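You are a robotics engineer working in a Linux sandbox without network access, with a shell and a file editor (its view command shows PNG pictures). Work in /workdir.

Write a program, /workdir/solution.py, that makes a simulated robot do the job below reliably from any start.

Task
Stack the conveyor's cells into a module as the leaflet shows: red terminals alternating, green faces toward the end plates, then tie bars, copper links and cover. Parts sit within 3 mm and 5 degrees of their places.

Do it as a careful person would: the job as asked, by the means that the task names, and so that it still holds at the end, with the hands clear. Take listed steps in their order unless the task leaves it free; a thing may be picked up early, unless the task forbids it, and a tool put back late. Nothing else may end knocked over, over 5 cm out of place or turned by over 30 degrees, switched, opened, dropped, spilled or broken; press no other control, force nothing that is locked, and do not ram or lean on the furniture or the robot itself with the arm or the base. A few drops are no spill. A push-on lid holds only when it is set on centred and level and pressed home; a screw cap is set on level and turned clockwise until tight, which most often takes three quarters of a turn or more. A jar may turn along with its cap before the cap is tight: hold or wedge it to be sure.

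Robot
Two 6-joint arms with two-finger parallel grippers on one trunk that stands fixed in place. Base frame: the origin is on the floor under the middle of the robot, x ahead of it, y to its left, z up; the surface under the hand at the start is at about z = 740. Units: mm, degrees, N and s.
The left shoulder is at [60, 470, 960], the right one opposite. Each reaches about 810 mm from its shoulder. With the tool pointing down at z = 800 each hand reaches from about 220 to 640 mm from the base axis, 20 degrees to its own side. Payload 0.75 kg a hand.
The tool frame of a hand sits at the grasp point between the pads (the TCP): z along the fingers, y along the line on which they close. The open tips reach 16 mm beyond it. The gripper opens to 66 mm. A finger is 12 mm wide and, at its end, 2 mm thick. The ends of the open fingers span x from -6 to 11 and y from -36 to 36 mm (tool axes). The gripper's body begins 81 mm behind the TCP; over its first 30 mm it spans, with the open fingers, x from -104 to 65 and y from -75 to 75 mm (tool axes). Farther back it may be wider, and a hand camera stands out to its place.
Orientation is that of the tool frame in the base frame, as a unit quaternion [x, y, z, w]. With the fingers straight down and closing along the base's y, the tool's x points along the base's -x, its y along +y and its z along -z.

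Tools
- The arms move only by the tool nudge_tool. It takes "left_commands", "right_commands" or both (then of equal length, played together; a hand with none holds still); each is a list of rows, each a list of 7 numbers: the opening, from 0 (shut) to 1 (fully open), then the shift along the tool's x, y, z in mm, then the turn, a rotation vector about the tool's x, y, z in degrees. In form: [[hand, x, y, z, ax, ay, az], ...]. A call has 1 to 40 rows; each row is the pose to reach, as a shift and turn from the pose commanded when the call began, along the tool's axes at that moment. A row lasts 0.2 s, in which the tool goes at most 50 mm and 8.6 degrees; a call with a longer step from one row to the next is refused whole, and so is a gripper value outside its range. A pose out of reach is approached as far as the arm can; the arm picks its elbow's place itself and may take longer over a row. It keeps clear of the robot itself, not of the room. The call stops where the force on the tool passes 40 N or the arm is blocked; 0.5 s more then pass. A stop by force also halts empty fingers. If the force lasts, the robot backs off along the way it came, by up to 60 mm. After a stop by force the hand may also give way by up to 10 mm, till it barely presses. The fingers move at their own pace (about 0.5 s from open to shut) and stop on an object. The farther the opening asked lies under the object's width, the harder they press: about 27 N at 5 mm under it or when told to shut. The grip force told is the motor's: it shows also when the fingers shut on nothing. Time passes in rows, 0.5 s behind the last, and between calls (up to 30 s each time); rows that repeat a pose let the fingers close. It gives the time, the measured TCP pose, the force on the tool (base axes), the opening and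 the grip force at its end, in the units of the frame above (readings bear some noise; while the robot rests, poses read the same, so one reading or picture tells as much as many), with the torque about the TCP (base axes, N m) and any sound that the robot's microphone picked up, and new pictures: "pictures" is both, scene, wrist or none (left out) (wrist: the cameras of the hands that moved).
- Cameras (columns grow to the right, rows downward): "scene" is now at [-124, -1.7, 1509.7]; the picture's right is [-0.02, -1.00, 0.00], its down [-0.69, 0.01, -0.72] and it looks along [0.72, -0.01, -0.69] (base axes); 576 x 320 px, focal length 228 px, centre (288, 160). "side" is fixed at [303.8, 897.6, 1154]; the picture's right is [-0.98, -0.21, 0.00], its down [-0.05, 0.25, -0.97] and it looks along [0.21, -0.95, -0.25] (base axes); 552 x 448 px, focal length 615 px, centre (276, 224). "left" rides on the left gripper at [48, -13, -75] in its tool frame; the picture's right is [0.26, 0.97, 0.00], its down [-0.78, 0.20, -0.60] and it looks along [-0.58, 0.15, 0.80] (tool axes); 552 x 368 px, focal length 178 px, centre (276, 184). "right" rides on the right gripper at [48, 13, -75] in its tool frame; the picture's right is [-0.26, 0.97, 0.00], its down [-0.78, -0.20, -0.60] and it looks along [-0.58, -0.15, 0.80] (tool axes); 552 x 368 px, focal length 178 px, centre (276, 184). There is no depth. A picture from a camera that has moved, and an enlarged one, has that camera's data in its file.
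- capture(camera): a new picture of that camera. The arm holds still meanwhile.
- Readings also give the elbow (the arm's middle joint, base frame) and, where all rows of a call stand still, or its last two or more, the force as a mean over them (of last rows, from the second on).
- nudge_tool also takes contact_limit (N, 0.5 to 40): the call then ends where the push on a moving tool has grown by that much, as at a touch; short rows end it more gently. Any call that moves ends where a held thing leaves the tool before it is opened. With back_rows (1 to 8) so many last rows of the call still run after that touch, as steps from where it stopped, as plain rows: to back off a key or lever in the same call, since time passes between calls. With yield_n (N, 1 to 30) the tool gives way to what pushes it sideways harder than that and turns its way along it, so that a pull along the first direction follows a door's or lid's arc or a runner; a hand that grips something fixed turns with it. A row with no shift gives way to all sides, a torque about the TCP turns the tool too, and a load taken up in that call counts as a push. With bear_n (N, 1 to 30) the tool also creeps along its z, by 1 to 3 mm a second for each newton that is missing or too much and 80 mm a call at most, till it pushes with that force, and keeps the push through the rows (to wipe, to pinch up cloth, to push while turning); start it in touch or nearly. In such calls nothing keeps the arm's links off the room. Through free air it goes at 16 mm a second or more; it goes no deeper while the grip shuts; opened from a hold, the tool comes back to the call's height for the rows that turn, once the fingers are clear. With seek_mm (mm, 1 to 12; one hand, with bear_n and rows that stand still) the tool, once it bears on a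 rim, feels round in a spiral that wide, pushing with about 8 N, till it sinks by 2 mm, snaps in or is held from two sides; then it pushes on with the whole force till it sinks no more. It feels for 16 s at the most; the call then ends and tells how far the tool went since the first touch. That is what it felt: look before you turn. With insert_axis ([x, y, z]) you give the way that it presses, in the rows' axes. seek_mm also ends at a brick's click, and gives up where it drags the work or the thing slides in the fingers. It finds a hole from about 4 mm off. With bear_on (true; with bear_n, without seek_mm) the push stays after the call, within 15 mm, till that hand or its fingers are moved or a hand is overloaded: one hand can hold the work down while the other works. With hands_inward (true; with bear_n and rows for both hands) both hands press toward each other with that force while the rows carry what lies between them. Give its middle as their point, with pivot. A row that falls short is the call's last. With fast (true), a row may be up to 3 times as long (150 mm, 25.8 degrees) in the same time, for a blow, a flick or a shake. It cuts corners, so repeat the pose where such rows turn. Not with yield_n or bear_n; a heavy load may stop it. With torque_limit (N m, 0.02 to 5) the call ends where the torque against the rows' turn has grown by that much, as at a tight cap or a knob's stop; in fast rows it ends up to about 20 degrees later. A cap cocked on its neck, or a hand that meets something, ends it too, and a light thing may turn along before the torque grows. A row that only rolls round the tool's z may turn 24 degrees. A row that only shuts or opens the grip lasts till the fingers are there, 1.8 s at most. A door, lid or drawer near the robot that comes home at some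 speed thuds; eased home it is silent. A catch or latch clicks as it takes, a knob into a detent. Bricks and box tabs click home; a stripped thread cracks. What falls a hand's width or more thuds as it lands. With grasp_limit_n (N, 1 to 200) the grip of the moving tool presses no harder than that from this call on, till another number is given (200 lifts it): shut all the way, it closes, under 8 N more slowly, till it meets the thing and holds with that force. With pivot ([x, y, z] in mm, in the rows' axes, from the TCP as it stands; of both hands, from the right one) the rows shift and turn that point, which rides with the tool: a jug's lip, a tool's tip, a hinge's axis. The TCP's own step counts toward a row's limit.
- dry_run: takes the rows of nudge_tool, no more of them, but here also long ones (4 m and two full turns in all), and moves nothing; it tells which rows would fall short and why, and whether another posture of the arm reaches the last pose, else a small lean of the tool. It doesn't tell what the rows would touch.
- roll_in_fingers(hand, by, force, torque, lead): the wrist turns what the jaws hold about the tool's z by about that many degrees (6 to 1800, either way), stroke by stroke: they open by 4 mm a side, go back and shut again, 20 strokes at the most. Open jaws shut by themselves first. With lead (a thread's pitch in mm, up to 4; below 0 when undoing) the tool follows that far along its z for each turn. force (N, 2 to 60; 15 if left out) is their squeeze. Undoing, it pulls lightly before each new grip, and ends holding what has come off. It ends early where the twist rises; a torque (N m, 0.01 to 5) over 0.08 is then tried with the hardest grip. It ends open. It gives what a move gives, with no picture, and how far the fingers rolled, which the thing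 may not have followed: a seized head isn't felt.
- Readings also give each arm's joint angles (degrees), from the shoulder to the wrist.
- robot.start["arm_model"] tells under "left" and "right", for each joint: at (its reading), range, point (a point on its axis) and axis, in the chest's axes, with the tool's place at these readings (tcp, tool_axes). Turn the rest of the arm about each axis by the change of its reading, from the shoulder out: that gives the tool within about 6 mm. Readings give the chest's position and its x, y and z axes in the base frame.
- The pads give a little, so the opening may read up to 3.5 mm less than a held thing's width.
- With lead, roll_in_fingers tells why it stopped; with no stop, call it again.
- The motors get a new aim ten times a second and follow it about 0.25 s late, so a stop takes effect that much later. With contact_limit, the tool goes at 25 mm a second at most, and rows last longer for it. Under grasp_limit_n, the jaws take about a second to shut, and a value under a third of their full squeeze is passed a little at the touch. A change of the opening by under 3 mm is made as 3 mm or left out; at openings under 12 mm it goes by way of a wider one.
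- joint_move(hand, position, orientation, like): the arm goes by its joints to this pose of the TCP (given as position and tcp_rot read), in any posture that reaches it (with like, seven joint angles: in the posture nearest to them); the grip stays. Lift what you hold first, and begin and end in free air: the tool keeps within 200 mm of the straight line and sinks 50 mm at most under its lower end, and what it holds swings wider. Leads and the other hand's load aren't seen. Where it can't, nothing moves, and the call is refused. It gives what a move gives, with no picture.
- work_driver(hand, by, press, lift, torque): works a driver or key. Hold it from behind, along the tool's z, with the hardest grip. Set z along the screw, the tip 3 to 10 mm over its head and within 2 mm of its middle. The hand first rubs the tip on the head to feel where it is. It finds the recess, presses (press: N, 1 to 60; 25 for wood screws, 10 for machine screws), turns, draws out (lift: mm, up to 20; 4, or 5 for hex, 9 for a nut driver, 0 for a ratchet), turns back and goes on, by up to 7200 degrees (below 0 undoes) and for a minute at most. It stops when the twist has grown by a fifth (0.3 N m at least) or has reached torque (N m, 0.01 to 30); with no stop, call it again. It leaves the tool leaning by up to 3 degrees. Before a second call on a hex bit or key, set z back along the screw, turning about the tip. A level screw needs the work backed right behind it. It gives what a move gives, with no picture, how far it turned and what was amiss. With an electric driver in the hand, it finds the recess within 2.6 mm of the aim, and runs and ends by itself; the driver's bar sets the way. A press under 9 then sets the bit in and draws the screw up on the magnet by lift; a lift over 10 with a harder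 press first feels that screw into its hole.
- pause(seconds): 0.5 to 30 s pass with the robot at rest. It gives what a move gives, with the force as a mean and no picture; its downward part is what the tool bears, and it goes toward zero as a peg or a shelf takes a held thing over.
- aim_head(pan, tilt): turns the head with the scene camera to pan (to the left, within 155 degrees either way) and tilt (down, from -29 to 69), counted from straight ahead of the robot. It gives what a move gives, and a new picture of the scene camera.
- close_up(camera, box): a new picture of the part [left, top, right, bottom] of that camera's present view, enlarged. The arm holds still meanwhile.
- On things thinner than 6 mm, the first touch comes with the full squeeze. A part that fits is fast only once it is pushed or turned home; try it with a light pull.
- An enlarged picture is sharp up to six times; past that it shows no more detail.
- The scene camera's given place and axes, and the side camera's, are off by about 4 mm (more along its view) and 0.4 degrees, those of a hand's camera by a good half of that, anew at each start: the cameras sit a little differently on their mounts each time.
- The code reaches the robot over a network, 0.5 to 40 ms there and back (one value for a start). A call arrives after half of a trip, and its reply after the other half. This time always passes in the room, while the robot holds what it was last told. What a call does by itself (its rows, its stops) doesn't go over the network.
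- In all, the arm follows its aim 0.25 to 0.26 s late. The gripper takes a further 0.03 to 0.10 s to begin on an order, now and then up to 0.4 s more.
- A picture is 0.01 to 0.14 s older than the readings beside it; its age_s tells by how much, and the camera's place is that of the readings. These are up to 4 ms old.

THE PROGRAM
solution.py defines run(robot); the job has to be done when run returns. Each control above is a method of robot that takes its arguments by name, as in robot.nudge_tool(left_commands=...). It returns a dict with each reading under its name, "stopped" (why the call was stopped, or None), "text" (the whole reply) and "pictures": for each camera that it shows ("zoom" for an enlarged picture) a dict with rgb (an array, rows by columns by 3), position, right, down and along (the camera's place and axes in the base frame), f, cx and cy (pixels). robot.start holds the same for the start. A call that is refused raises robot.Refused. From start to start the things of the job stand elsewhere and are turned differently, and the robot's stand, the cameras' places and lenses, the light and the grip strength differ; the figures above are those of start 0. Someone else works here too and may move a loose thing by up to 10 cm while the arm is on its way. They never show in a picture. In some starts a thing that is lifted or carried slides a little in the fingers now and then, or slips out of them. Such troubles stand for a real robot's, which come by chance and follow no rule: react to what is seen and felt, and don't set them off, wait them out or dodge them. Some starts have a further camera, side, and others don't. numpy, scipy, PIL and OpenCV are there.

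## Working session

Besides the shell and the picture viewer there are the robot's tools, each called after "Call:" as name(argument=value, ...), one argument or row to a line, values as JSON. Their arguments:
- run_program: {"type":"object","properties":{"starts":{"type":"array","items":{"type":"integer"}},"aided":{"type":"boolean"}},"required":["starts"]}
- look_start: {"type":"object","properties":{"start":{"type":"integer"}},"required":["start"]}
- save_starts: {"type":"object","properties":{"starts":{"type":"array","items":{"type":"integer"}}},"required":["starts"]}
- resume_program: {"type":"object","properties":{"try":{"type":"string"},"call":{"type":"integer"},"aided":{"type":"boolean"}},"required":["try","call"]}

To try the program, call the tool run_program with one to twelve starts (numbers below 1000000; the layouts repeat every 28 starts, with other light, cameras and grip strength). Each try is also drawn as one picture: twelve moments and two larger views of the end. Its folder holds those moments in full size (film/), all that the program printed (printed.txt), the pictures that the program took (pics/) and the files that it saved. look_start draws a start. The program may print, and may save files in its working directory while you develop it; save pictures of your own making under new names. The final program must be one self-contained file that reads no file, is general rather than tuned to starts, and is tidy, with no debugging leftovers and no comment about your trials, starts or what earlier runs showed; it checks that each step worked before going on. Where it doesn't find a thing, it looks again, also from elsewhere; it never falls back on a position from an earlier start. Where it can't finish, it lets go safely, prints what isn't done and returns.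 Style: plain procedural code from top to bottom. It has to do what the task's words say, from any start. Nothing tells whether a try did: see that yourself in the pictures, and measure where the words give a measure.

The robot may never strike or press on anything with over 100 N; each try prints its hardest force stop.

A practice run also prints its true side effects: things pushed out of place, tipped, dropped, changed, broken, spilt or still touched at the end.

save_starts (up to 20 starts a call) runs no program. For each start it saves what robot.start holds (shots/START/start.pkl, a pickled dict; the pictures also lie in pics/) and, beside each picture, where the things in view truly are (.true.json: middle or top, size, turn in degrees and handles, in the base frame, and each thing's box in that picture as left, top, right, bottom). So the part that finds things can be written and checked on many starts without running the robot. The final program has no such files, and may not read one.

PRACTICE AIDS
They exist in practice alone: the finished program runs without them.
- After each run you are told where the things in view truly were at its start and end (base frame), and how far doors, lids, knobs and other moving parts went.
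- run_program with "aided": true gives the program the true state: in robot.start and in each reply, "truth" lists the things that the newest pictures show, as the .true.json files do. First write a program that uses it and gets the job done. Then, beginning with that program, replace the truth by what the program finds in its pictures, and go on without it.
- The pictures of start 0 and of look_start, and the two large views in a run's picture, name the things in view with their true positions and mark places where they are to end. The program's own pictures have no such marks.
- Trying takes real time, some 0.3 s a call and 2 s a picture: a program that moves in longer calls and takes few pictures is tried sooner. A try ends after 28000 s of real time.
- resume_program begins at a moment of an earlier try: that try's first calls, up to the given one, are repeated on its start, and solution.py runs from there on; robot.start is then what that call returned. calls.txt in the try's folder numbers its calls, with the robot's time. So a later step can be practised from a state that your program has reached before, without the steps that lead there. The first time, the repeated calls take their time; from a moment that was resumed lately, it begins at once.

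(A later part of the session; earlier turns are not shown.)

```bash
cd /workdir && cat vis.py models.py
```

```text
from itertools import product
from types import SimpleNamespace

import cv2
import numpy as np
from scipy.optimize import least_squares
from scipy.spatial.transform import Rotation

X, Y, Z = np.eye(3)

def turn(vector):
    """Rotation matrix of a rotation vector in degrees."""
    return Rotation.from_rotvec(np.asarray(vector, float), degrees=True).as_matrix()

def rotvec(matrix):
    return Rotation.from_matrix(matrix).as_rotvec(degrees=True)

def pose(position=(0, 0, 0), rotation=np.eye(3)):
    T = np.zeros(np.broadcast_shapes(np.shape(position)[:-1], np.shape(rotation)[:-2]) + (4, 4))
    T[..., :3, :3], T[..., :3, 3], T[..., 3, 3] = rotation, position, 1
    return T

def lifted(T, rise):
    return pose(np.multiply.outer(rise, Z)) @ T

def inv(T):
    return pose(-T[:3, :3].T @ T[:3, 3], T[:3, :3].T)

def apply(T, points):
    return np.asarray(points, float) @ T[:3, :3].T + T[:3, 3]

def moved(T, step):
    """T shifted by step[:3] and turned about its own origin by step[3:], both in base axes."""
    return pose(T[:3, 3] + step[:3], turn(step[3:]) @ T[:3, :3])

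def difference(A, B):
    """The step that moves B to A."""
    return np.r_[A[:3, 3] - B[:3, 3], rotvec(A[:3, :3] @ B[:3, :3].T)]

def lever(arm):
    """Maps a step about one point to the same step about the point that lies `arm` from it."""
    A = np.eye(6)
    A[:3, 3:] = np.cross(np.eye(3), arm).T * np.pi / 180
    return A

def unit(v):
    v = np.asarray(v, float)
    return v / np.maximum(np.linalg.norm(v, axis=-1, keepdims=True), 1e-9)

def project(pic, points):
    local = apply(inv(pic['pose']), points)
    return pic['centre'] + pic['f'] * local[..., :2] / np.maximum(local[..., 2:], 1e-3)

def rays(pic, pixels):
    flat = (np.asarray(pixels, float) - pic['centre']) / pic['f']
    return np.concatenate([flat, np.ones(flat.shape[:-1] + (1,))], -1) @ pic['pose'][:3, :3].T

def on_level(pic, pixels, z):
    d, eye = rays(pic, pixels), pic['pose'][:3, 3]
    return eye + d * ((z - eye[2]) / d[..., 2:])

def as_picture(p):
    axes = np.stack([p['right'], p['down'], p['along']], 1)
    u, _, v = np.linalg.svd(axes)
    return {'rgb': p['rgb'], 'f': p['f'], 'centre': np.array([p['cx'], p['cy']]) - 0.5, 'pose': pose(p['position'], u @ v),
            'smooth': cv2.GaussianBlur(p['rgb'].astype(np.float32), (0, 0), 0.8)}

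# Edge samples are rows of: point, tangent, outward direction, the normals of the two faces, colour step, weight.
ANY = (0, 0, 0)

def line(a, b, out, normal1, normal2, colour, spacing, weight=1.0, margin=1.0):
    a, b = np.array(a, float), np.array(b, float)
    length = np.linalg.norm(b - a)
    count = max(int(round((length - 2 * margin) / spacing)), 1)
    at = margin + (np.arange(count) + 0.5) / count * (length - 2 * margin)
    rest = np.r_[unit(b - a), unit(out), normal1, normal2, unit(colour), weight]
    return np.c_[a + at[:, None] * unit(b - a), np.tile(rest, (count, 1))]

def box(lo, hi, colour, spacing, bevel=0.0, weight=1.0, foot=False):
    """The edges of a box; those round its foot only if asked for."""
    ends, rows = np.array([lo, hi], float), []
    for k in range(3):
        i, j = (k + 1) % 3, (k + 2) % 3
        for si in (0, 1):
            for sj in (0, 1):
                n1, n2 = np.eye(3)[i] * (2 * si - 1), np.eye(3)[j] * (2 * sj - 1)
                if foot or min(n1[2], n2[2]) >= 0:
                    a = np.zeros(3)
                    a[i], a[j], a[k] = ends[si, i], ends[sj, j], ends[0, k]
                    a -= 0.3 * bevel * (n1 + n2)
                    rows.append(line(a, a + np.eye(3)[k] * (ends[1, k] - ends[0, k]), n1 + n2, n1, n2, colour, spacing, weight, 1 + bevel))
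    return np.vstack(rows)

def patch(corners, normal, colour, spacing, weight=1.0):
    """The outline of a flat convex patch of colour."""
    corners, rows = np.array(corners, float), []
    for a, b in zip(corners, np.roll(corners, -1, 0)):
        out = np.cross(b - a, normal)
        rows.append(line(a, b, out * np.sign(out @ (a - corners.mean(0))), normal, normal, colour, spacing, weight))
    return np.vstack(rows)

def rectangle(x0, x1, y0, y1, z, colour, spacing, weight=1.0):
    return patch([(x0, y0, z), (x1, y0, z), (x1, y1, z), (x0, y1, z)], Z, colour, spacing, weight)

def ring(centre, radius, colour, count=16, weight=1.0, normal=Z, across=X):
    a = np.arange(count)[:, None] * 2 * np.pi / count
    out = np.cos(a) * across + np.sin(a) * np.cross(normal, across)
    return np.c_[centre + radius * out, np.cross(normal, out), out, np.tile(np.r_[normal, normal, unit(colour), weight], (count, 1))]

def hole(centre, radius, depth, colour, count=16, weight=1.0):
    """The outline of what is seen through an upright hole: parts of its upper and lower rims."""
    rows = []
    for z, up in ((0, Z), (-depth, -Z)):
        rim = ring(np.array(centre, float) + z * Z, radius, colour, count, weight)
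        rim[:, 6:9] *= -1
        rim[:, 9:12], rim[:, 12:15] = up, rim[:, 6:9]
        rows.append(rim)
    return np.vstack(rows)

def rod(base, radius, height, colour, spacing, axis=Z, across=X, weight=1.0, sides=24):
    """The flanks of a round rod."""
    rows, step = [], 2 * np.pi / sides
    radial = lambda a: np.cos(a) * across + np.sin(a) * np.cross(axis, across)
    for a in np.arange(sides) * step:
        start = np.array(base, float) + radius * radial(a)
        rows.append(line(start, start + height * axis, radial(a), radial(a - step / 2), radial(a + step / 2), colour, spacing, weight))
    return np.vstack(rows)

def placed(edges, T):
    out = edges.copy()
    out[:, :15] = (edges[:, :15].reshape(-1, 3) @ T[:3, :3].T).reshape(-1, 15)
    out[:, :3] += T[:3, 3]
    return out

def hidden(eye, points, solids):
    """Which points lie behind one of the solids, each a pose with an array of boxes."""
    blocked = np.zeros(len(points), bool)
    for T, boxes in solids:
        start = apply(inv(T), eye)
        way = apply(inv(T), points) - start
        way[np.abs(way) < 1e-9] = 1e-9
        t = (np.asarray(boxes, float)[None] - start) / way[:, None, None]
        enter, leave = t.min(2).max(2), t.max(2).min(2)
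        blocked |= ((enter < leave) & (enter < 1) & (leave > 0)).any(1)
    return blocked

def visible_edges(pic, edges, T, solids):
    """Picks the edge samples in view; gives their rows, pixels, outward normals and sensitivity to a step of T."""
    e, eye = placed(edges, T), pic['pose'][:3, 3]
    view = unit(eye - e[:, :3])
    face1, face2 = (view * e[:, 9:12]).sum(1), (view * e[:, 12:15]).sum(1)
    flat = (e[:, 9:12] * e[:, 12:15]).sum(1) > 0.999
    keep = np.where(flat, face1 > 0.2, face1 * face2 < 0) & (np.abs((view * e[:, 3:6]).sum(1)) < 0.96)
    uv, size = project(pic, e[:, :3]), np.array(pic['rgb'].shape[1::-1])
    keep &= (uv > 3).all(1) & (uv < size - 4).all(1) & (-view @ pic['pose'][:3, 2] > 0.1)
    index = np.flatnonzero(keep)
    if 'mask' in pic:
        index = index[~pic['mask'][uv[index, 1].astype(int), uv[index, 0].astype(int)]]
    index = index[~hidden(eye, e[index, :3] + 0.9 * e[index, 6:9] + 0.6 * view[index], solids)]
    e, uv = e[index], uv[index]
    along = unit(project(pic, e[:, :3] + 0.1 * e[:, 3:6]) - uv)
    normal = along[:, ::-1] * [1, -1]
    normal *= np.sign((normal * (project(pic, e[:, :3] + 0.1 * e[:, 6:9]) - uv)).sum(1))[:, None]
    local = apply(inv(pic['pose']), e[:, :3])
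    slope = np.c_[normal, -(normal * local[:, :2]).sum(1) / local[:, 2]] * (pic['f'] / local[:, 2:]) @ pic['pose'][:3, :3].T
    return index, uv, normal, np.c_[slope, np.cross(e[:, :3] - T[:3, 3], slope) * np.pi / 180]

def edge_strength(pic, uv, normal, colour, reach):
    """How well the colour step of each sample shows at each pixel of its normal, from 0 to 1."""
    offsets = np.arange(-reach - 1, reach + 2)[None, :, None]
    def profile(side):
        at = (uv[:, None] + offsets * normal[:, None] + side * (normal[:, ::-1] * [1, -1])[:, None]).astype(np.float32)
        return cv2.remap(pic['smooth'], at[..., 0], at[..., 1], cv2.INTER_LINEAR, borderMode=cv2.BORDER_REPLICATE)
    left, right = profile(-1), profile(1)
    both = left + right
    step, cross = (both[:, :-2] - both[:, 2:]) / 4, (left - right)[:, 1:-1] / 2
    signed = colour.any(1)[:, None]
    value = np.where(signed, np.einsum('nsc,nc->ns', step, colour), np.linalg.norm(step, axis=2))
    value = np.maximum(value - 0.4 * np.where(signed, np.abs(np.einsum('nsc,nc->ns', cross, colour)), np.linalg.norm(cross, axis=2)), 0)
    return value / (value + 6)

def find_edges(pics, edges, T, solids, reach):
    found = []
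    for pic in pics:
        index, uv, normal, J = visible_edges(pic, edges, T, solids)
        if len(index):
            found.append((J, edges[index, 18], edge_strength(pic, uv, normal, edges[index, 15:18], reach)))
    return [np.concatenate(column) for column in zip(*found)] if found else None

def peaks(strength):
    """Strength at the local maxima, 0 elsewhere, and their places to a fraction of a pixel."""
    a, b, c = strength[:, :-2], strength[:, 1:-1], strength[:, 2:]
    top = (b > a) & (b >= c) & (b > 0.2)
    place = np.arange(b.shape[1]) - b.shape[1] // 2 + np.where(top, 0.5 * (a - c) / np.minimum(a - 2 * b + c, -1e-6), 0)
    return np.where(top, b, 0), place

def settle(J, weight, height, place, step, pull, precision, widths):
    """Robust least squares of a step against the nearest strong edges. Gives step, score and information."""
    rows = np.arange(len(J))
    for width in widths:
        miss = place - (J @ step)[:, None]
        merit = height ** 2 * np.exp(-0.5 * (miss / width) ** 2)
        best = merit.argmax(1)
        w = weight * merit[rows, best] / max(width, 1.0) ** 2
        information = (J.T * w) @ J
        step = np.linalg.solve(information + precision, (J.T * w) @ place[rows, best] + precision @ pull)
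    near = np.exp(-0.5 * (miss[rows, best] / 1.5) ** 2)
    return step, (weight * height[rows, best] * near).sum(), information, (weight * near * (height[rows, best] > 0)).sum() / weight.sum()

def fit(pics, model, guess, spread, others=()):
    """Fits a model's pose to the edges in the pictures, near a guess with the covariance `spread`.
    Gives the pose, the share of its edges that were found, and the information that the pictures held."""
    edges, boxes = model.edges, model.boxes
    precision, T = np.linalg.inv(spread), guess
    root = np.linalg.cholesky(spread)
    draws = np.random.default_rng(0).normal(size=(1500, 6)) @ root.T
    for scale in (1.0, 0.3, 0, 0):
        solids = [(T, boxes), *others]
        found = find_edges(pics, edges, T, solids, 6)
        if found is None:
            return guess, 0.0, np.zeros((6, 6))
        J, weight, strength = found
        pull, starts, blur = difference(guess, T), [np.zeros(6)], 1.5
        sway = scale * np.median(np.linalg.norm(J @ root, axis=1))
        if sway > 1.2:
            reach = int(min(3.5 * sway + 6, 120))
            J, weight, strength = find_edges(pics, edges, T, solids, reach)
            blur = max(1.5, sway / 4)
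            some = np.arange(0, len(J), len(J) // 400 + 1)
            wide = cv2.dilate(strength[some], np.ones((1, 2 * int(blur / 2) + 1)))
            wide = cv2.GaussianBlur(wide, (0, 1), blur)
            at = np.clip(np.rint(J[some] @ (scale * draws.T)).astype(int) + reach, 0, 2 * reach)
            score = weight[some] @ np.take_along_axis(wide, at, 1)
            starts += list(scale * draws[np.argsort(-score)[:6]])
        height, place = peaks(strength)
        widths = np.r_[np.geomspace(1.5 * blur, 1.2, 6), 1.0, 1.0]
        results = [settle(J, weight, height, place, s, pull, precision, widths) for s in starts]
        step, _, information, share = max(results, key=lambda r: r[1] - 0.5 * (r[0] - pull) @ precision @ (r[0] - pull))
        T = moved(T, step)
    return T, share, information

def spread(shift, tilt, yaw=None):
    return np.diag(np.r_[np.broadcast_to(shift, 3), tilt, tilt, tilt if yaw is None else yaw] ** 2.0)
from vis import *
DARK, LIGHT, RED, BLUE = (-1, -1, -1), (1, 1, 1), (1, -0.7, -0.7), (-1, -0.1, 0.6)
TEAL, GREEN, COPPER, ORANGE = (-1, 1, 0.6), (-1, 0.3, -0.7), (1, 0, -1), (1, -0.1, -1)
COLOURS = ['red', 'copper', 'teal', 'dark', 'grey', 'olive']
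TABLE, FLOOR, PITCH, PLATE_Y = 740.0, 22.0, 26.87, 117.1

def span(sign, a, b):
    return min(sign * a, sign * b), max(sign * a, sign * b)

def base_model():
    """The fixture; its origin lies on the table under the middle of the module."""
    boxes = [((-101.3, -149.5, 0), (101.3, 178.6, 12)), ((-74, -144.3, 12), (74, 174.5, FLOOR))]
    edges = [box(*boxes[1], TEAL, 5, foot=True)]
    for s in (-1, 1):
        x0, x1 = span(s, 75, 83.2)
        for y0, y1 in ((-PLATE_Y + 13.5, PLATE_Y - 13.5), (PLATE_Y + 13.5, 174.5)):
            boxes.append(((x0, y0, 12), (x1, y1, 34.2)))
            edges.append(box(*boxes[-1], GREEN, 5, 1))
        for y in (-PLATE_Y, PLATE_Y):
            for (x0, x1), y0, y1 in ((span(s, 76.2, 88.4), -13.5, -3.7), (span(s, 76.2, 88.4), 3.7, 13.5), (span(s, 88.4, 96.4), -13.5, 13.5)):
                boxes.append(((x0, y + y0, 12), (x1, y + y1, 61.3)))
                edges.append(box(*boxes[-1], DARK, 3, 1.5))
    for k in range(8):
        y = (k - 3.5) * 26.82
        corners = [(-83.3, y + dy, z) for dy, z in ((-8.1, 16.8), (8.1, 16.8), (8.1, 31.7), (-8.1, 31.7))]
        edges.append(patch(corners, -X, (0.3, -1, -0.1) if k % 2 else (1, -0.6, -0.2), 3, 0.6 if k % 2 else 1))
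    return np.vstack(edges), np.array(boxes)

def cell_model():
    """Origin under the middle, x toward the red terminal; a green face is on the side of +y."""
    boxes = [((-73.8, -13.25, 0), (73.8, 13.25, 91.2))]
    edges = [box(*boxes[0], BLUE, 5, 0.8, 0.7, foot=True),
             rectangle(14.3, 32.2, -8.7, 8.7, 91.2, (1, 1, 0.3), 2.5), rectangle(-11.8, 11.8, -7, 7, 91.2, (-1, 0, 0.5), 2.5)]
    for s in (-1, 1):
        x0, x1 = span(s, 39.8, 72.1)
        boxes += [((x0, -12, 91.2), (x1, 12, 94)), ((56 * s - 9.4, -8.85, 94), (56 * s + 9.4, 8.85, 95.5)),
                  ((56 * s - 2.9, -2.9, 95.5), (56 * s + 2.9, 2.9, 103.5))]
        edges += [box(*boxes[-3], RED if s > 0 else DARK, 2.5, 0.5, foot=True),
                  box(*boxes[-2], (-0.2, 1, 1) if s > 0 else LIGHT, 2.5, 0.3, foot=True),
                  line((-39, 12.45 * s, 91.2), (39, 12.45 * s, 91.2), s * Y, Z, Z, (1, 0.4, 0.3), 2.5)]
    return np.vstack(edges), np.array(boxes)

def plate_model():
    """Origin under the middle, x along it."""
    boxes = [((-74, -9, 0), (74, 9, 92)), ((74, -3, 0), (86, 3, 60)), ((-86, -3, 0), (-74, 3, 60)), ((-11.3, -3.9, 92), (11.3, 3.9, 124))]
    edges = [box(*boxes[0], ANY, 5, 0.3, 0.7, True), box(*boxes[1], ANY, 4, 1, 0.7, True), box(*boxes[2], ANY, 4, 1, 0.7, True), box(*boxes[3], ANY, 2.5, 2, 0.7)]
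    for s in (-1, 1):
        boxes.append(((26 * s - 2.6, -2.6, 92), (26 * s + 2.6, 2.6, 108)))
        edges += [rod((26 * s, 0, 92), 2.9, 14, ANY, 3, weight=0.5), ring(np.array((0, 3.9 * s, 112)), 3.15, DARK, 12, normal=s * Y),
                  rectangle(37 * s, 53 * s, -6, 6, 92, DARK, 2), rectangle(56 * s, 70 * s, -6, 6, 92, DARK, 2),
                  line((-74, 9 * s, 92), (74, 9 * s, 92), s * Y, Z, Z, ANY, 5, 0.7)]
    return np.vstack(edges), np.array(boxes)

def bar_model():
    boxes = [((-128, -7.8, 0), (128, 7.8, 10))]
    edges = [box(*boxes[0], DARK, 3, foot=True)] + [ring(np.array((s * 117.2, 0, 10)), 4, ANY, weight=0.5) for s in (-1, 1)]
    return np.vstack(edges), np.array(boxes)

def link_model():
    sheet = box((-24.5, -10, 0), (24.5, 10, 1.6), COPPER, 1.5, 0.3, foot=True)
    edges = [sheet[np.abs(sheet[:, 0]) > 5]]
    for s in (-1, 1):
        arch = ring(np.array((0, 10 * s, 5.4)), 5, COPPER, 24, normal=s * Y)
        arch = arch[arch[:, 2] > 5.5]
        arch[:, 12:15], arch[:, 6:9] = arch[:, 6:9], unit(arch[:, 6:9] + s * Y)
        edges += [hole((13.45 * s, 0, 1.6), 4.5, 1.6, COPPER, 24), arch]
    return np.vstack(edges), np.array([((-4.8, -10, 0), (4.8, 10, 8)), ((-3, -10, 0), (3, 10, 10))])

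def cover_model():
    boxes = [((-40.4, -9.2, 23.6), (40.4, 9.2, 42))]
    edges = [box(*boxes[0], ORANGE, 3, 2, foot=True), box((-133.9, -76.2, 22.5), (133.9, 76.2, 23.6), ORANGE, 5, foot=True),
             rectangle(-130.3, 130.3, -72.6, 72.6, 23.6, (-1, 0.1, 1), 5)]
    for s in (-1, 1):
        for u in (-1, 1):
            (x0, x1), (y0, y1) = span(s, 110.9, 124.5), span(u, 40.4, 76.3)
            boxes.append(((x0, y0, 0), (x1, y1, 21)))
            edges.append(box(*boxes[-1], ORANGE, 3, 0.5, 0.7, True))
    return np.vstack(edges), np.array(boxes)

def marks(colour, weight, xs, ys, zs):
    """Points of a part that show a colour, or with a negative weight must not show it."""
    points = list(product(xs, ys, zs))
    return [(*point, COLOURS.index(colour), weight / len(points)) for point in points]

def kind(name, model, share, yaws, *groups):
    """A kind of part. A true fit finds at least `share` of its edges; a search starts from the first of its marks."""
    return SimpleNamespace(name=name, edges=model[0], boxes=model[1], share=share, yaws=yaws, marks=np.vstack(groups))

BASE = kind('base', base_model(), 0.55, np.arange(-30, 31, 3),
            marks('teal', 1, (0, -50, 66), (15, -136, -60, 90, 166), [FLOOR]),
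            marks('teal', -1, (0, -50, 66), (-154, 186), [FLOOR]), marks('teal', -1, (-88, 100), (-60, 15, 90), [FLOOR]))
CELL = kind('cell', cell_model(), 0.45, np.arange(0, 360, 5),
            marks('red', 0.5, (69, 43), (0, -9, 9), [93.5]), marks('dark', 0.5, (-69, -43), (0, -9, 9), [93.5]),
            marks('dark', -1, (-30, -15, 0), (-6, 6), [91.2]), marks('red', -1, (30, 0, -30), [0], [91.2]))
PLATE = kind('end plate', plate_model(), 0.65, np.arange(0, 360, 4),
             marks('dark', 0.5, (63, 45, -45, -63), [0], [92]), marks('grey', 0.5, (-64, -32, 0, 32, 64), [0], (15, 45, 75)),
             marks('dark', -1, (-15, 15), [0], (80, 92)), marks('grey', -0.3, (-84, 84), [0], (80, 100)))
BAR = kind('tie bar', bar_model(), 0.8, np.arange(0, 180, 2.5),
           marks('dark', 1, (0, -122, -90, -60, -30, 30, 60, 90, 122), [0], [7]),
           marks('dark', -1, (-100, -50, 0, 50, 100), (-17, 17), [5]), marks('dark', -1, (-138, 138), [0], [5]))
LINK = kind('copper link', link_model(), 0.6, np.arange(0, 180, 10),
            marks('copper', 0.2, (0, -6, 6), (0, -6, 6), [3]), marks('copper', 0.8, (-21, -11, 11, 21), (-7, 7), [1.6]),
            marks('copper', -1, (-19, 19), (-16, 16), [1.6]), marks('copper', -1, (-31, 31), (-5, 5), [1.6]))
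COVER = kind('cover', cover_model(), 0.6, np.arange(0, 180, 4),
             marks('copper', 0.6, (0, -34, -17, 17, 34), [0], [36]), marks('copper', 0.4, (-118, 118), (-58, 58), [12]),
             marks('copper', -1, (-56, 56), [0], [30]), marks('copper', -1, (-25, 25), (-35, 35), [24]))
```

```bash
cd /workdir && cat arm.py see.py move.py
```

```text
from vis import *
SIDE = {'left': -1, 'right': 1}
LINKS = np.array([(0, 0, 0), (60, 0, 300), (0, 0, 300), (0, 0, 0), (0, 0, 0), (0, 0, 200)], float)
DOWN = turn(180 * Y)

def shoulder(hand):
    return np.array([60, -470 * SIDE[hand], 960.0])

def chain(hand, q):
    """Tool poses at the joint angles q."""
    T = pose(shoulder(hand))
    for axis, angle, link in zip((SIDE[hand] * Z, Y, Y, SIDE[hand] * Z, Y, SIDE[hand] * Z), np.transpose(q), LINKS):
        T = T @ pose(rotation=turn(np.multiply.outer(angle, axis))) @ pose(link)
    return T

def joints(hand, T):
    """Joint angles for tool poses, with the elbow up."""
    x, y, z = (T[..., :3, 3] - 200 * T[..., :3, 2] - shoulder(hand)).T
    upper, slant = np.hypot(60, 300), np.arctan2(60, 300)
    bend = np.arccos(np.clip((x * x + y * y + z * z - upper ** 2 - 300 ** 2) / (600 * upper), -1, 1))
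    swing = np.arctan2(y, x)
    lift = np.arctan2(np.hypot(x, y), z) - np.arctan2(300 * np.sin(bend), upper + 300 * np.cos(bend))
    N = turn(np.multiply.outer(-np.degrees(lift + bend), Y)) @ turn(np.multiply.outer(-np.degrees(swing), Z)) @ T[..., :3, :3]
    wrist = np.arctan2(N[..., 1, 2], N[..., 0, 2]), np.arccos(np.clip(N[..., 2, 2], -1, 1)), np.arctan2(N[..., 2, 1], -N[..., 2, 0])
    return np.degrees([swing, lift - slant, bend + slant, *wrist]).T * [SIDE[hand], 1, 1, SIDE[hand], 1, SIDE[hand]]

def finger(side, gap):
    """Corners of a finger's cross-sections in the tool frame, from the tip up."""
    return np.array([[(u * width, side * (gap / 2 + y), 16 - up) for u in (-1, 1) for y in (inner, outer)]
                     for up, width, inner, outer in ((0, 6.4, 0, 2.4), (30, 17, 2, 16.5), (52, 25, 4, 24.5), (68, 30, 5, 27), (78, 21, 6, 27))])

def finger_points(gap):
    """Points on both fingers, densest at the tips."""
    points = []
    for side in (-1, 1):
        corners = finger(side, gap).reshape(5, 12)
        for up in (0, 3, 6, 10, 14, 19, 24, 30, 37, 44, 52, 60, 68, 78):
            a, b, c, d = np.reshape([np.interp(up, (0, 30, 52, 68, 78), column) for column in corners.T], (4, 3))
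            points += [np.linspace(a, c, 4 + up // 15), np.linspace(b, d, 4 + up // 15), [(a + b) / 2, (c + d) / 2]]
    return np.vstack(points)

def shell(boxes, spacing):
    """Points on the faces of boxes."""
    points = []
    for lo, hi in np.array(boxes, float):
        grid = np.array(list(product(*(np.linspace(a, b, int((b - a) / spacing) + 2) for a, b in zip(lo, hi)))))
        points.append(grid[((grid == lo) | (grid == hi)).any(1)])
    return np.vstack(points)

HAND_BOXES = np.array([((-22, -75, -100), (22, 75, -72)), ((22, -30, -95), (65, 30, -70)), ((-120, -24, -135), (-45, 24, -89)),
                       ((-45, -35, -170), (35, 35, -100)), ((-45, -45, -245), (45, 45, -170))], float)
HAND_POINTS = shell(HAND_BOXES, 20)
from models import *

def colour_maps(pic):
    """How well each pixel shows each of COLOURS, with the table taken as white."""
    if 'maps' not in pic:
        some = pic['smooth'][::4, ::4].reshape(-1, 3)
        some = some[(np.ptp(some, axis=1) < 0.3 * some.max(1)) & (some.max(1) > 60)]
        white = np.median(some[some.sum(1) >= np.median(some.sum(1))], 0) if len(some) > 50 else np.full(3, 180.0)
        r, g, b = np.moveaxis(pic['smooth'] / white, 2, 0)
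        top = np.maximum.reduce([r, g, b]) + 0.05

        def above(value, level, soft=0.1):
            return np.clip((value - level) / soft + 0.5, 0, 1)
        warm, pale = (g - b) / top, 1 - above((top - 0.05 - np.minimum.reduce([r, g, b])) / top, 0.3)
        pic['maps'] = np.stack([above((r - g) / top, 0.3) * (1 - above(warm, 0.12)),
                                above((r - b) / top, 0.24) * above(warm, 0.06, 0.06) * above((r - g) / top, 0.08),
                                above((g - r) / top, 0.3) * above(b / g.clip(0.1), 0.75) * above(warm, -0.03),
                                1 - above(top, 0.36, 0.12), above(top, 0.33) * (1 - above(top, 0.72, 0.2)) * pale,
                                above(warm, 0.08) * above(r / g.clip(0.1), 0.65)], 2)
        if 'mask' in pic:
            pic['maps'][pic['mask']] = 0
    return pic['maps']

def colour_at(pics, points, colour):
    """The strength of a colour at points in space, by the picture that shows it best."""
    best = 0
    for pic in pics:
        maps, uv = colour_maps(pic), np.rint(project(pic, points)).astype(int)
        inside = ((uv >= 0) & (uv < maps.shape[1::-1])).all(-1)
        best = np.maximum(best, inside * maps[uv[..., 1] * inside, uv[..., 0] * inside, colour])
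    return best

def doubt(pic, T):
    """Covariance of where a thing at T appears, from that of the camera's pose."""
    A = lever(T[:3, 3] - pic['pose'][:3, 3])
    return A @ pic['doubt'] @ A.T

def candidates(pics, kind, level, area, count, others):
    """Upright poses on a level, within an area (lowest and highest corner), at which the kind's marks show best."""
    anchor, seeds = kind.marks[0, :3], []
    for pic in pics:
        rows, columns = np.nonzero(colour_maps(pic)[..., int(kind.marks[0, 3])] > 0.5)
        pixels = np.c_[columns, rows]
        seeds.append(on_level(pic, pixels[rays(pic, pixels)[:, 2] < -0.2], level + anchor[2]))
    seeds = np.vstack(seeds)
    seeds = seeds[((seeds[:, :2] > area[0]) & (seeds[:, :2] < area[1])).all(1)]
    seeds = seeds[np.unique(np.rint(seeds[:, :2] / 4) @ [1, 1000], return_index=True)[1]]
    seeds = seeds[~hidden(pics[0]['pose'][:3, 3], seeds, [(T, boxes + [[-2], [2]]) for T, boxes in others])]
    found = []
    for yaw in kind.yaws:
        R = turn(yaw * Z)
        score = colour_at(pics, seeds[:, None] + (kind.marks[:, :3] - anchor) @ R.T, kind.marks[:, 3].astype(int)) @ kind.marks[:, 4]
        found.append(np.c_[score, seeds - R @ anchor, np.full(len(seeds), yaw)][score > 0.35])
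    found, best = np.vstack(found), []
    while len(found) and len(best) < count:
        top = found[found[:, 0].argmax()]
        best.append((top[0], pose(top[1:4], turn(top[4] * Z))))
        found = found[(np.linalg.norm(found[:, 1:3] - top[1:3], axis=1) > 14) | (np.abs(np.sin(np.radians(found[:, 4] - top[4]))) > 0.4)]
    return best

def solids(things):
    return [(thing.pose, thing.kind.boxes) for thing in things]

def apart_from(things, *left_out):
    return [thing for thing in things if not any(thing is other for other in left_out)]

def same(kind, A, B):
    """Whether two poses of a kind overlap too much to be two things."""
    return (np.abs(apply(inv(A), B[:3, 3])[:2]) < np.maximum(kind.edges[:, :2].max(0) * [1.2, 1.5], 14)).all()

def detect(pics, kind, level, area, count, known=()):
    """Up to `count` new things of a kind that the pictures show, the surest first."""
    results, others = [], solids(known)
    for score, guess in candidates(pics, kind, level, area, 2 * count + 4, others):
        if any(thing.kind is kind and same(kind, thing.pose, guess) for thing in known):
            continue
        T, share, information = fit(pics, kind, guess, doubt(pics[0], guess) + spread((4, 4, 0.5), 0.1, 1.5 * (kind.yaws[1] - kind.yaws[0]) ** 0.7), others)
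        if share > kind.share:
            results.append(SimpleNamespace(kind=kind, pose=T, merit=score * share, fixed=False, lost=False, green=None))
    things = []
    for thing in sorted(results, key=lambda thing: -thing.merit):
        if thing.merit > 0.25 and not any(same(kind, other.pose, thing.pose) for other in things):
            things.append(thing)
    return things[:count]
from arm import *
from see import *
PLAY = np.array([0.17, 0.8, 0.5, 0.2, 0.27, 0.2])
SAG = np.array([0, -1.2, -0.25, 0, -0.15, 0])
JITTER = np.array([0.1, 0.13, 0.2, 0.13, 0.2, 0.13])
GIVE = np.array([0, 0.0095, 0.01, 0.02, 0.02, 0])
SUBSETS = np.array(list(product((0, 1), repeat=6)))[1:]
LOWEST, HIGHEST, LEANS = np.array([-167, -80, 34, -167, 14, -167]), np.array([167, 65, 148, 167, 120, 167]), np.arange(-10, 45, 0.2)
MOUNT = {'left': pose((47.7, -12.6, -74.7), turn((-31.14, -23.95, 72.45))), 'right': pose((47.7, 12.6, -74.8), turn((-25.68, -33.35, 100.83)))}
ERRORS = np.r_[1, 0.7, 0.7, 2.5, 2, 2.5, 2.5, 2.5, 2.5, 0.25, 0.25, 0.25, 6, 6, 5]

def new_arm(name, picture):
    """`error` holds the offsets of the six joints, of the camera's mount and of the shoulder;
    `offset` is what the last picture of the module added to them."""
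    return SimpleNamespace(name=name, error=np.zeros(15), spread=np.diag(ERRORS ** 2), offset=pose(), opening=1.0, aim=None,
                           held=None, grip=None, parked=False, strength=11.0, adrift=False, bias=SAG.copy(),
                           lens={'f': picture['f'], 'centre': picture['centre']})

def note(job, reply):
    for arm in job.arms:
        arm.q = joints(arm.name, pose(reply[arm.name + '_position'], Rotation.from_quat(reply[arm.name + '_tcp_rot']).as_matrix()))
        arm.gap = reply[arm.name + '_finger_gap']
        if arm.held:
            arm.held.pose = tool(arm) @ arm.grip
    job.reply = reply

def tool(arm, q=None, error=None):
    """Where the tool truly is."""
    q, error = arm.q if q is None else q, arm.error if error is None else error
    return arm.offset @ pose(error[12:]) @ chain(arm.name, q + error[:6])

def camera(arm, q=None, error=None):
    error = arm.error if error is None else error
    return tool(arm, q, error) @ moved(MOUNT[arm.name], error[6:12])

def reading_for(arm, T):
    return joints(arm.name, pose(-arm.error[12:]) @ inv(arm.offset) @ T) - arm.error[:6]

def slopes(arm):
    """The tool's step for a degree of each joint."""
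    T, *others = tool(arm, arm.q + np.vstack([np.zeros(6), 0.01 * np.eye(6)]))
    return np.array([difference(other, T) / 0.01 for other in others]).T

def strain(q):
    """Below 0 where the joints have room to spare at these readings; else by how many degrees they lack it."""
    return np.maximum(LOWEST - q, q - HIGHEST).max(-1)

def too_heavy(arm, q, weight):
    """Whether the shoulder, which then still holds and lowers the arm, is too weak to raise it at these readings."""
    _, a, b, roll, bend, _ = np.radians(q).T
    elbow = 60 * np.cos(a) + 300 * np.sin(a)
    wrist = elbow + 300 * np.sin(a + b)
    tip = wrist + 205 * (np.cos(bend) * np.sin(a + b) + np.sin(bend) * np.cos(roll) * np.cos(a + b))
    return (7.85 * elbow + 8.73 * wrist + (2.84 + weight) * tip).T > 1000 * arm.strength

def load(arm):
    return arm.held.kind.weight if arm.held else 0

def centres(arm, path):
    """The commands under which the joints rest at the readings of a path, midway in their friction."""
    rise = [chain(arm.name, path + e)[..., 2, 3] - chain(arm.name, path)[..., 2, 3] for e in np.eye(6)]
    return path + arm.bias + load(arm) * GIVE * np.transpose(rise)

def jump(job, arm, q):
    """Goes to the readings q by the joints; this also fixes the pose that the arm is told."""
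    if arm.adrift:
        arm.bias, arm.adrift = SAG.copy(), False
    T = chain(arm.name, centres(arm, q))
    note(job, job.robot.joint_move(hand=arm.name, position=T[:3, 3].tolist(), orientation=Rotation.from_matrix(T[:3, :3]).as_quat().tolist(),
                                   like=np.insert(q, 2, 0).tolist()))
    arm.aim = T

def send(job, arm, commands):
    """Plays joint commands as rows, adding rows where a step is too long. Tells whether they ran to their end."""
    aims = [arm.aim]
    for T in chain(arm.name, np.array(commands)):
        step = difference(T, aims[-1])
        parts = int(max(np.linalg.norm(step[:3]) / 49, np.linalg.norm(step[3:]) / 8.4)) + 1
        aims += [moved(aims[-1], step * (k + 1) / parts) for k in range(parts)]
    for first in range(1, len(aims), 40):
        steps = [inv(arm.aim) @ T for T in aims[first:first + 40]]
        rows = [np.r_[arm.opening, step[:3, 3], rotvec(step[:3, :3])].tolist() for step in steps]
        note(job, job.robot.nudge_tool(**{arm.name + '_commands': rows}))
        arm.aim = aims[first + len(rows) - 1]
        arm.adrift |= 'out of reach' in job.reply['text']
        if job.reply['stopped']:
            print('STOP', tool(arm)[:3, 3], arm.q, arm.gap)  #dbg
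            arm.aim, arm.adrift = chain(arm.name, arm.q), True
            return False
    return True

def posture(arm, T, low, high):
    """Readings for a tool pose, leaned about the foot of what is held as far as the reach and the shoulder's bounds demand."""
    pivot = (T @ arm.grip if arm.held else T)[:3, 3]
    q = reading_for(arm, pose(pivot, turn(np.outer(LEANS, unit(np.cross(pivot - shoulder(arm.name), Z))))) @ pose(-pivot) @ T)
    best = q[(np.maximum(strain(q) - 2, 0) + np.abs(np.clip(q[:, 1], low, high) - q[:, 1]) + 0.2 * np.abs(LEANS)).argmin()]
    best[1] = np.clip(best[1], low, high)
    return np.clip(best, LOWEST - 3, HIGHEST + 3)

def straight(arm, start, T, high=90):
    """Readings along the straight way from those at the start to a pose. The shoulder angle stays under `high` if it can."""
    A, path = tool(arm, start), [start]
    step = difference(T, A)
    for share in np.linspace(0, 1, int(np.linalg.norm(step[:3]) / 12) + 2)[1:]:
        low = path[-1][1] if too_heavy(arm, path[-1], load(arm)) else -90
        path.append(posture(arm, moved(A, share * step), low, max(low, high)))

def paced(arm, path, speed):
    """Readings along a path, one for each row, slow at both ends."""
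    T = chain(arm.name, path)
    turns = np.linalg.norm(rotvec(T[1:, :3, :3] @ T[:-1, :3, :3].transpose(0, 2, 1)), axis=1)
    rows = np.r_[0, np.cumsum(np.maximum(np.linalg.norm(np.diff(T[:, :3, 3], axis=0), axis=1) / (0.2 * speed), turns / 7.5))]
    count = int(rows[-1] + min(rows[-1], 2) + 0.98)
    pace = np.minimum(np.minimum(np.arange(count), np.arange(count)[::-1]) + 1, 3)
    return np.transpose([np.interp(np.cumsum(pace) / max(pace.sum(), 1) * rows[-1], rows, column) for column in path.T])

def follow(job, arm, legs, speed, learn=True):
    """Moves along paths of readings, leading each joint by its sag and friction, and lets the joints come to rest."""
    path, before = np.vstack([paced(arm, leg, speed) for leg in legs] + [legs[-1][-1]]), arm.q
    commands, way, anchor, rest = [], np.zeros(6), arm.q, centres(arm, path)
    for q, centre in zip(path, rest):
        going = np.abs(q - anchor) > 0.12
        way, anchor = np.where(going, np.sign(q - anchor), way), np.where(going, q, anchor)
        commands.append(centre + way * PLAY)
    arm.parked = False
    done = send(job, arm, commands + [commands[-1], rest[-1]])
    LOG.append(('glide', arm.name, before, path[-1], commands[-1], way, arm.q, arm.held and arm.held.kind.name, arm.bias.copy(), job.reply[arm.name + '_force'], learn and done))  #dbg
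    if done and learn:
        arm.bias += 0.4 * np.clip(path[-1] - arm.q, -1, 1) * (np.abs(path[-1] - before) > 0.6)
    return done

def glide(job, arm, *goals, speed=80, learn=True, high=90):
    legs = [[arm.q]]
    for T in goals:
        legs.append(straight(arm, legs[-1][-1], T, high))
    return follow(job, arm, legs[1:], speed, learn)

def hunt(job, arm, T, point, tolerance, tries=10):
    """Brings the tool to T in small steps of few joints, till the miss at `point` is within tolerance along each axis.
    A miss in height is counted along the way on which the shoulder alone would lower the point."""
    stuck, A = np.zeros(6), lever(point - T[:3, 3])
    drop = A @ slopes(arm)[:, 1]
    A[:2] -= np.outer(drop[:2] / drop[2], A[2])
    A /= np.array(tolerance)[:, None]
    for attempt in range(tries + 1):
        miss, J = A @ difference(T, tool(arm)), A @ slopes(arm)
        if miss @ miss < 1.5 + 0.2 * attempt or attempt == tries:
            print('  hunt', attempt, miss * tolerance)  #dbg
            return True
        steps = np.linalg.pinv(J * SUBSETS[:, None]) @ miss * SUBSETS
        cost = ((steps @ J.T - miss) ** 2).sum(1) + SUBSETS @ ((J * JITTER) ** 2).sum(0) + 0.1 * (steps ** 2).sum(1)
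        cost[(steps[:, 1] < 0) & too_heavy(arm, arm.q, load(arm)) | (strain(arm.q + steps) > max(4, strain(arm.q)))] = np.inf
        step = steps[cost.argmin()]
        before, rest = arm.q, centres(arm, arm.q + step)
        command = rest + np.sign(step) * (PLAY + stuck * JITTER)
        if not send(job, arm, [command, command, rest]):
            return False
        LOG.append(('hunt', arm.name, before, before + step, command, np.sign(step), arm.q, arm.held and arm.held.kind.name, arm.bias.copy(), job.reply[arm.name + '_force'], True))  #dbg
        stuck = np.where(step != 0, (stuck + 0.5) * (np.abs(arm.q - before) < 0.3 * np.abs(step)), stuck)
        arm.bias += 0.25 * np.clip(before + step - arm.q, -0.6, 0.6)

def set_gap(job, arm, gap):
    arm.opening = gap / 66
    note(job, job.robot.nudge_tool(**{arm.name + '_commands': [[arm.opening, 0, 0, 0, 0, 0, 0]]}))

def close_up(job, name, view, points, margin):
    """An enlarged picture of the part of a camera's view that holds the points."""
    uv = project(view, points)
    lo, hi = np.maximum(uv.min(0) - margin, 0), np.minimum(uv.max(0) + margin, 2 * view['centre'])
    if (hi - lo < 20).any():
        lo, hi = np.zeros(2), 2 * view['centre']
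    return as_picture(job.robot.close_up(camera=name, box=np.r_[lo, hi].round().tolist())['pictures']['zoom'])

def wrist_picture(job, arm, points, margin=20):
    """A picture of the points by the hand's camera, with the fingers masked."""
    eye = camera(arm)
    pic = close_up(job, arm.name, {**arm.lens, 'pose': eye}, points, margin)
    slope = np.array([difference(camera(arm, error=arm.error + 0.1 * e), eye) / 0.1 for e in np.eye(15)]).T
    pic.update(pose=eye, doubt=slope @ arm.spread @ slope.T + spread(1, 0.3))
    mask = np.zeros(pic['rgb'].shape[:2], np.uint8)
    for side in (-1, 1):
        uv = project(pic, apply(tool(arm), finger(side, arm.gap))).clip(-9000, 9000).astype(np.int32)
        for lower, upper in zip(uv, uv[1:]):
            cv2.fillConvexPoly(mask, cv2.convexHull(np.vstack([lower, upper])), 1)
    pic['mask'] = cv2.distanceTransform(1 - mask, cv2.DIST_L2, 3) < 0.025 * pic['f']
    keep(arm.name, pic, q=arm.q, gap=arm.gap, tool=tool(arm), error=arm.error, held=arm.held and (arm.held.kind.name, arm.grip), things=[(t.kind.name, t.pose) for t in job.things])  #dbg
    return pic

def scene_pictures(job, middles, width):
    """Enlarged pictures by the scene camera, each about `width` mm wide at one of the points."""
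    pics, (right, down) = [], job.scene['pose'][:3, :2].T
    for middle in middles:
        pic = close_up(job, 'scene', job.scene, middle + width * np.outer((-1, 1), 0.5 * right + 0.2 * down), 0)
        pic.update(pose=job.scene['pose'], doubt=job.scene['doubt'])
        keep('scene', pic, things=[(t.kind.name, t.pose) for t in job.things])  #dbg
        pics.append(pic)
    return pics

def group(things, origin):
    """Several things as one model about `origin`."""
    edges = np.vstack([placed(thing.kind.edges, inv(origin) @ thing.pose) for thing in things])
    return SimpleNamespace(edges=edges, boxes=np.vstack([np.sort(apply(inv(origin) @ thing.pose, thing.kind.boxes), 1) for thing in things]))

def best_fit(pics, model, guess, cov, others=(), rounds=5):
    """Fits from several starts until two agree on the best pose."""
    results, draws = [], np.random.default_rng(1).normal(size=(rounds, 6)) @ np.linalg.cholesky(cov).T
    for k in range(rounds):
        results.append(fit(pics, model, moved(guess, 0.8 * draws[k] * (k > 0)), cov, others))
        results.sort(key=lambda result: -result[1])
        if k and results[1][1] > max(0.5, results[0][1] - 0.02):
            break
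    return results[0]

def upright(T, level):
    return pose(np.r_[T[:2, 3], level], turn(np.degrees(np.arctan2(T[1, 0], T[0, 0])) * Z))

def outline(thing):
    return apply(thing.pose, thing.kind.edges[::5, :3])
```

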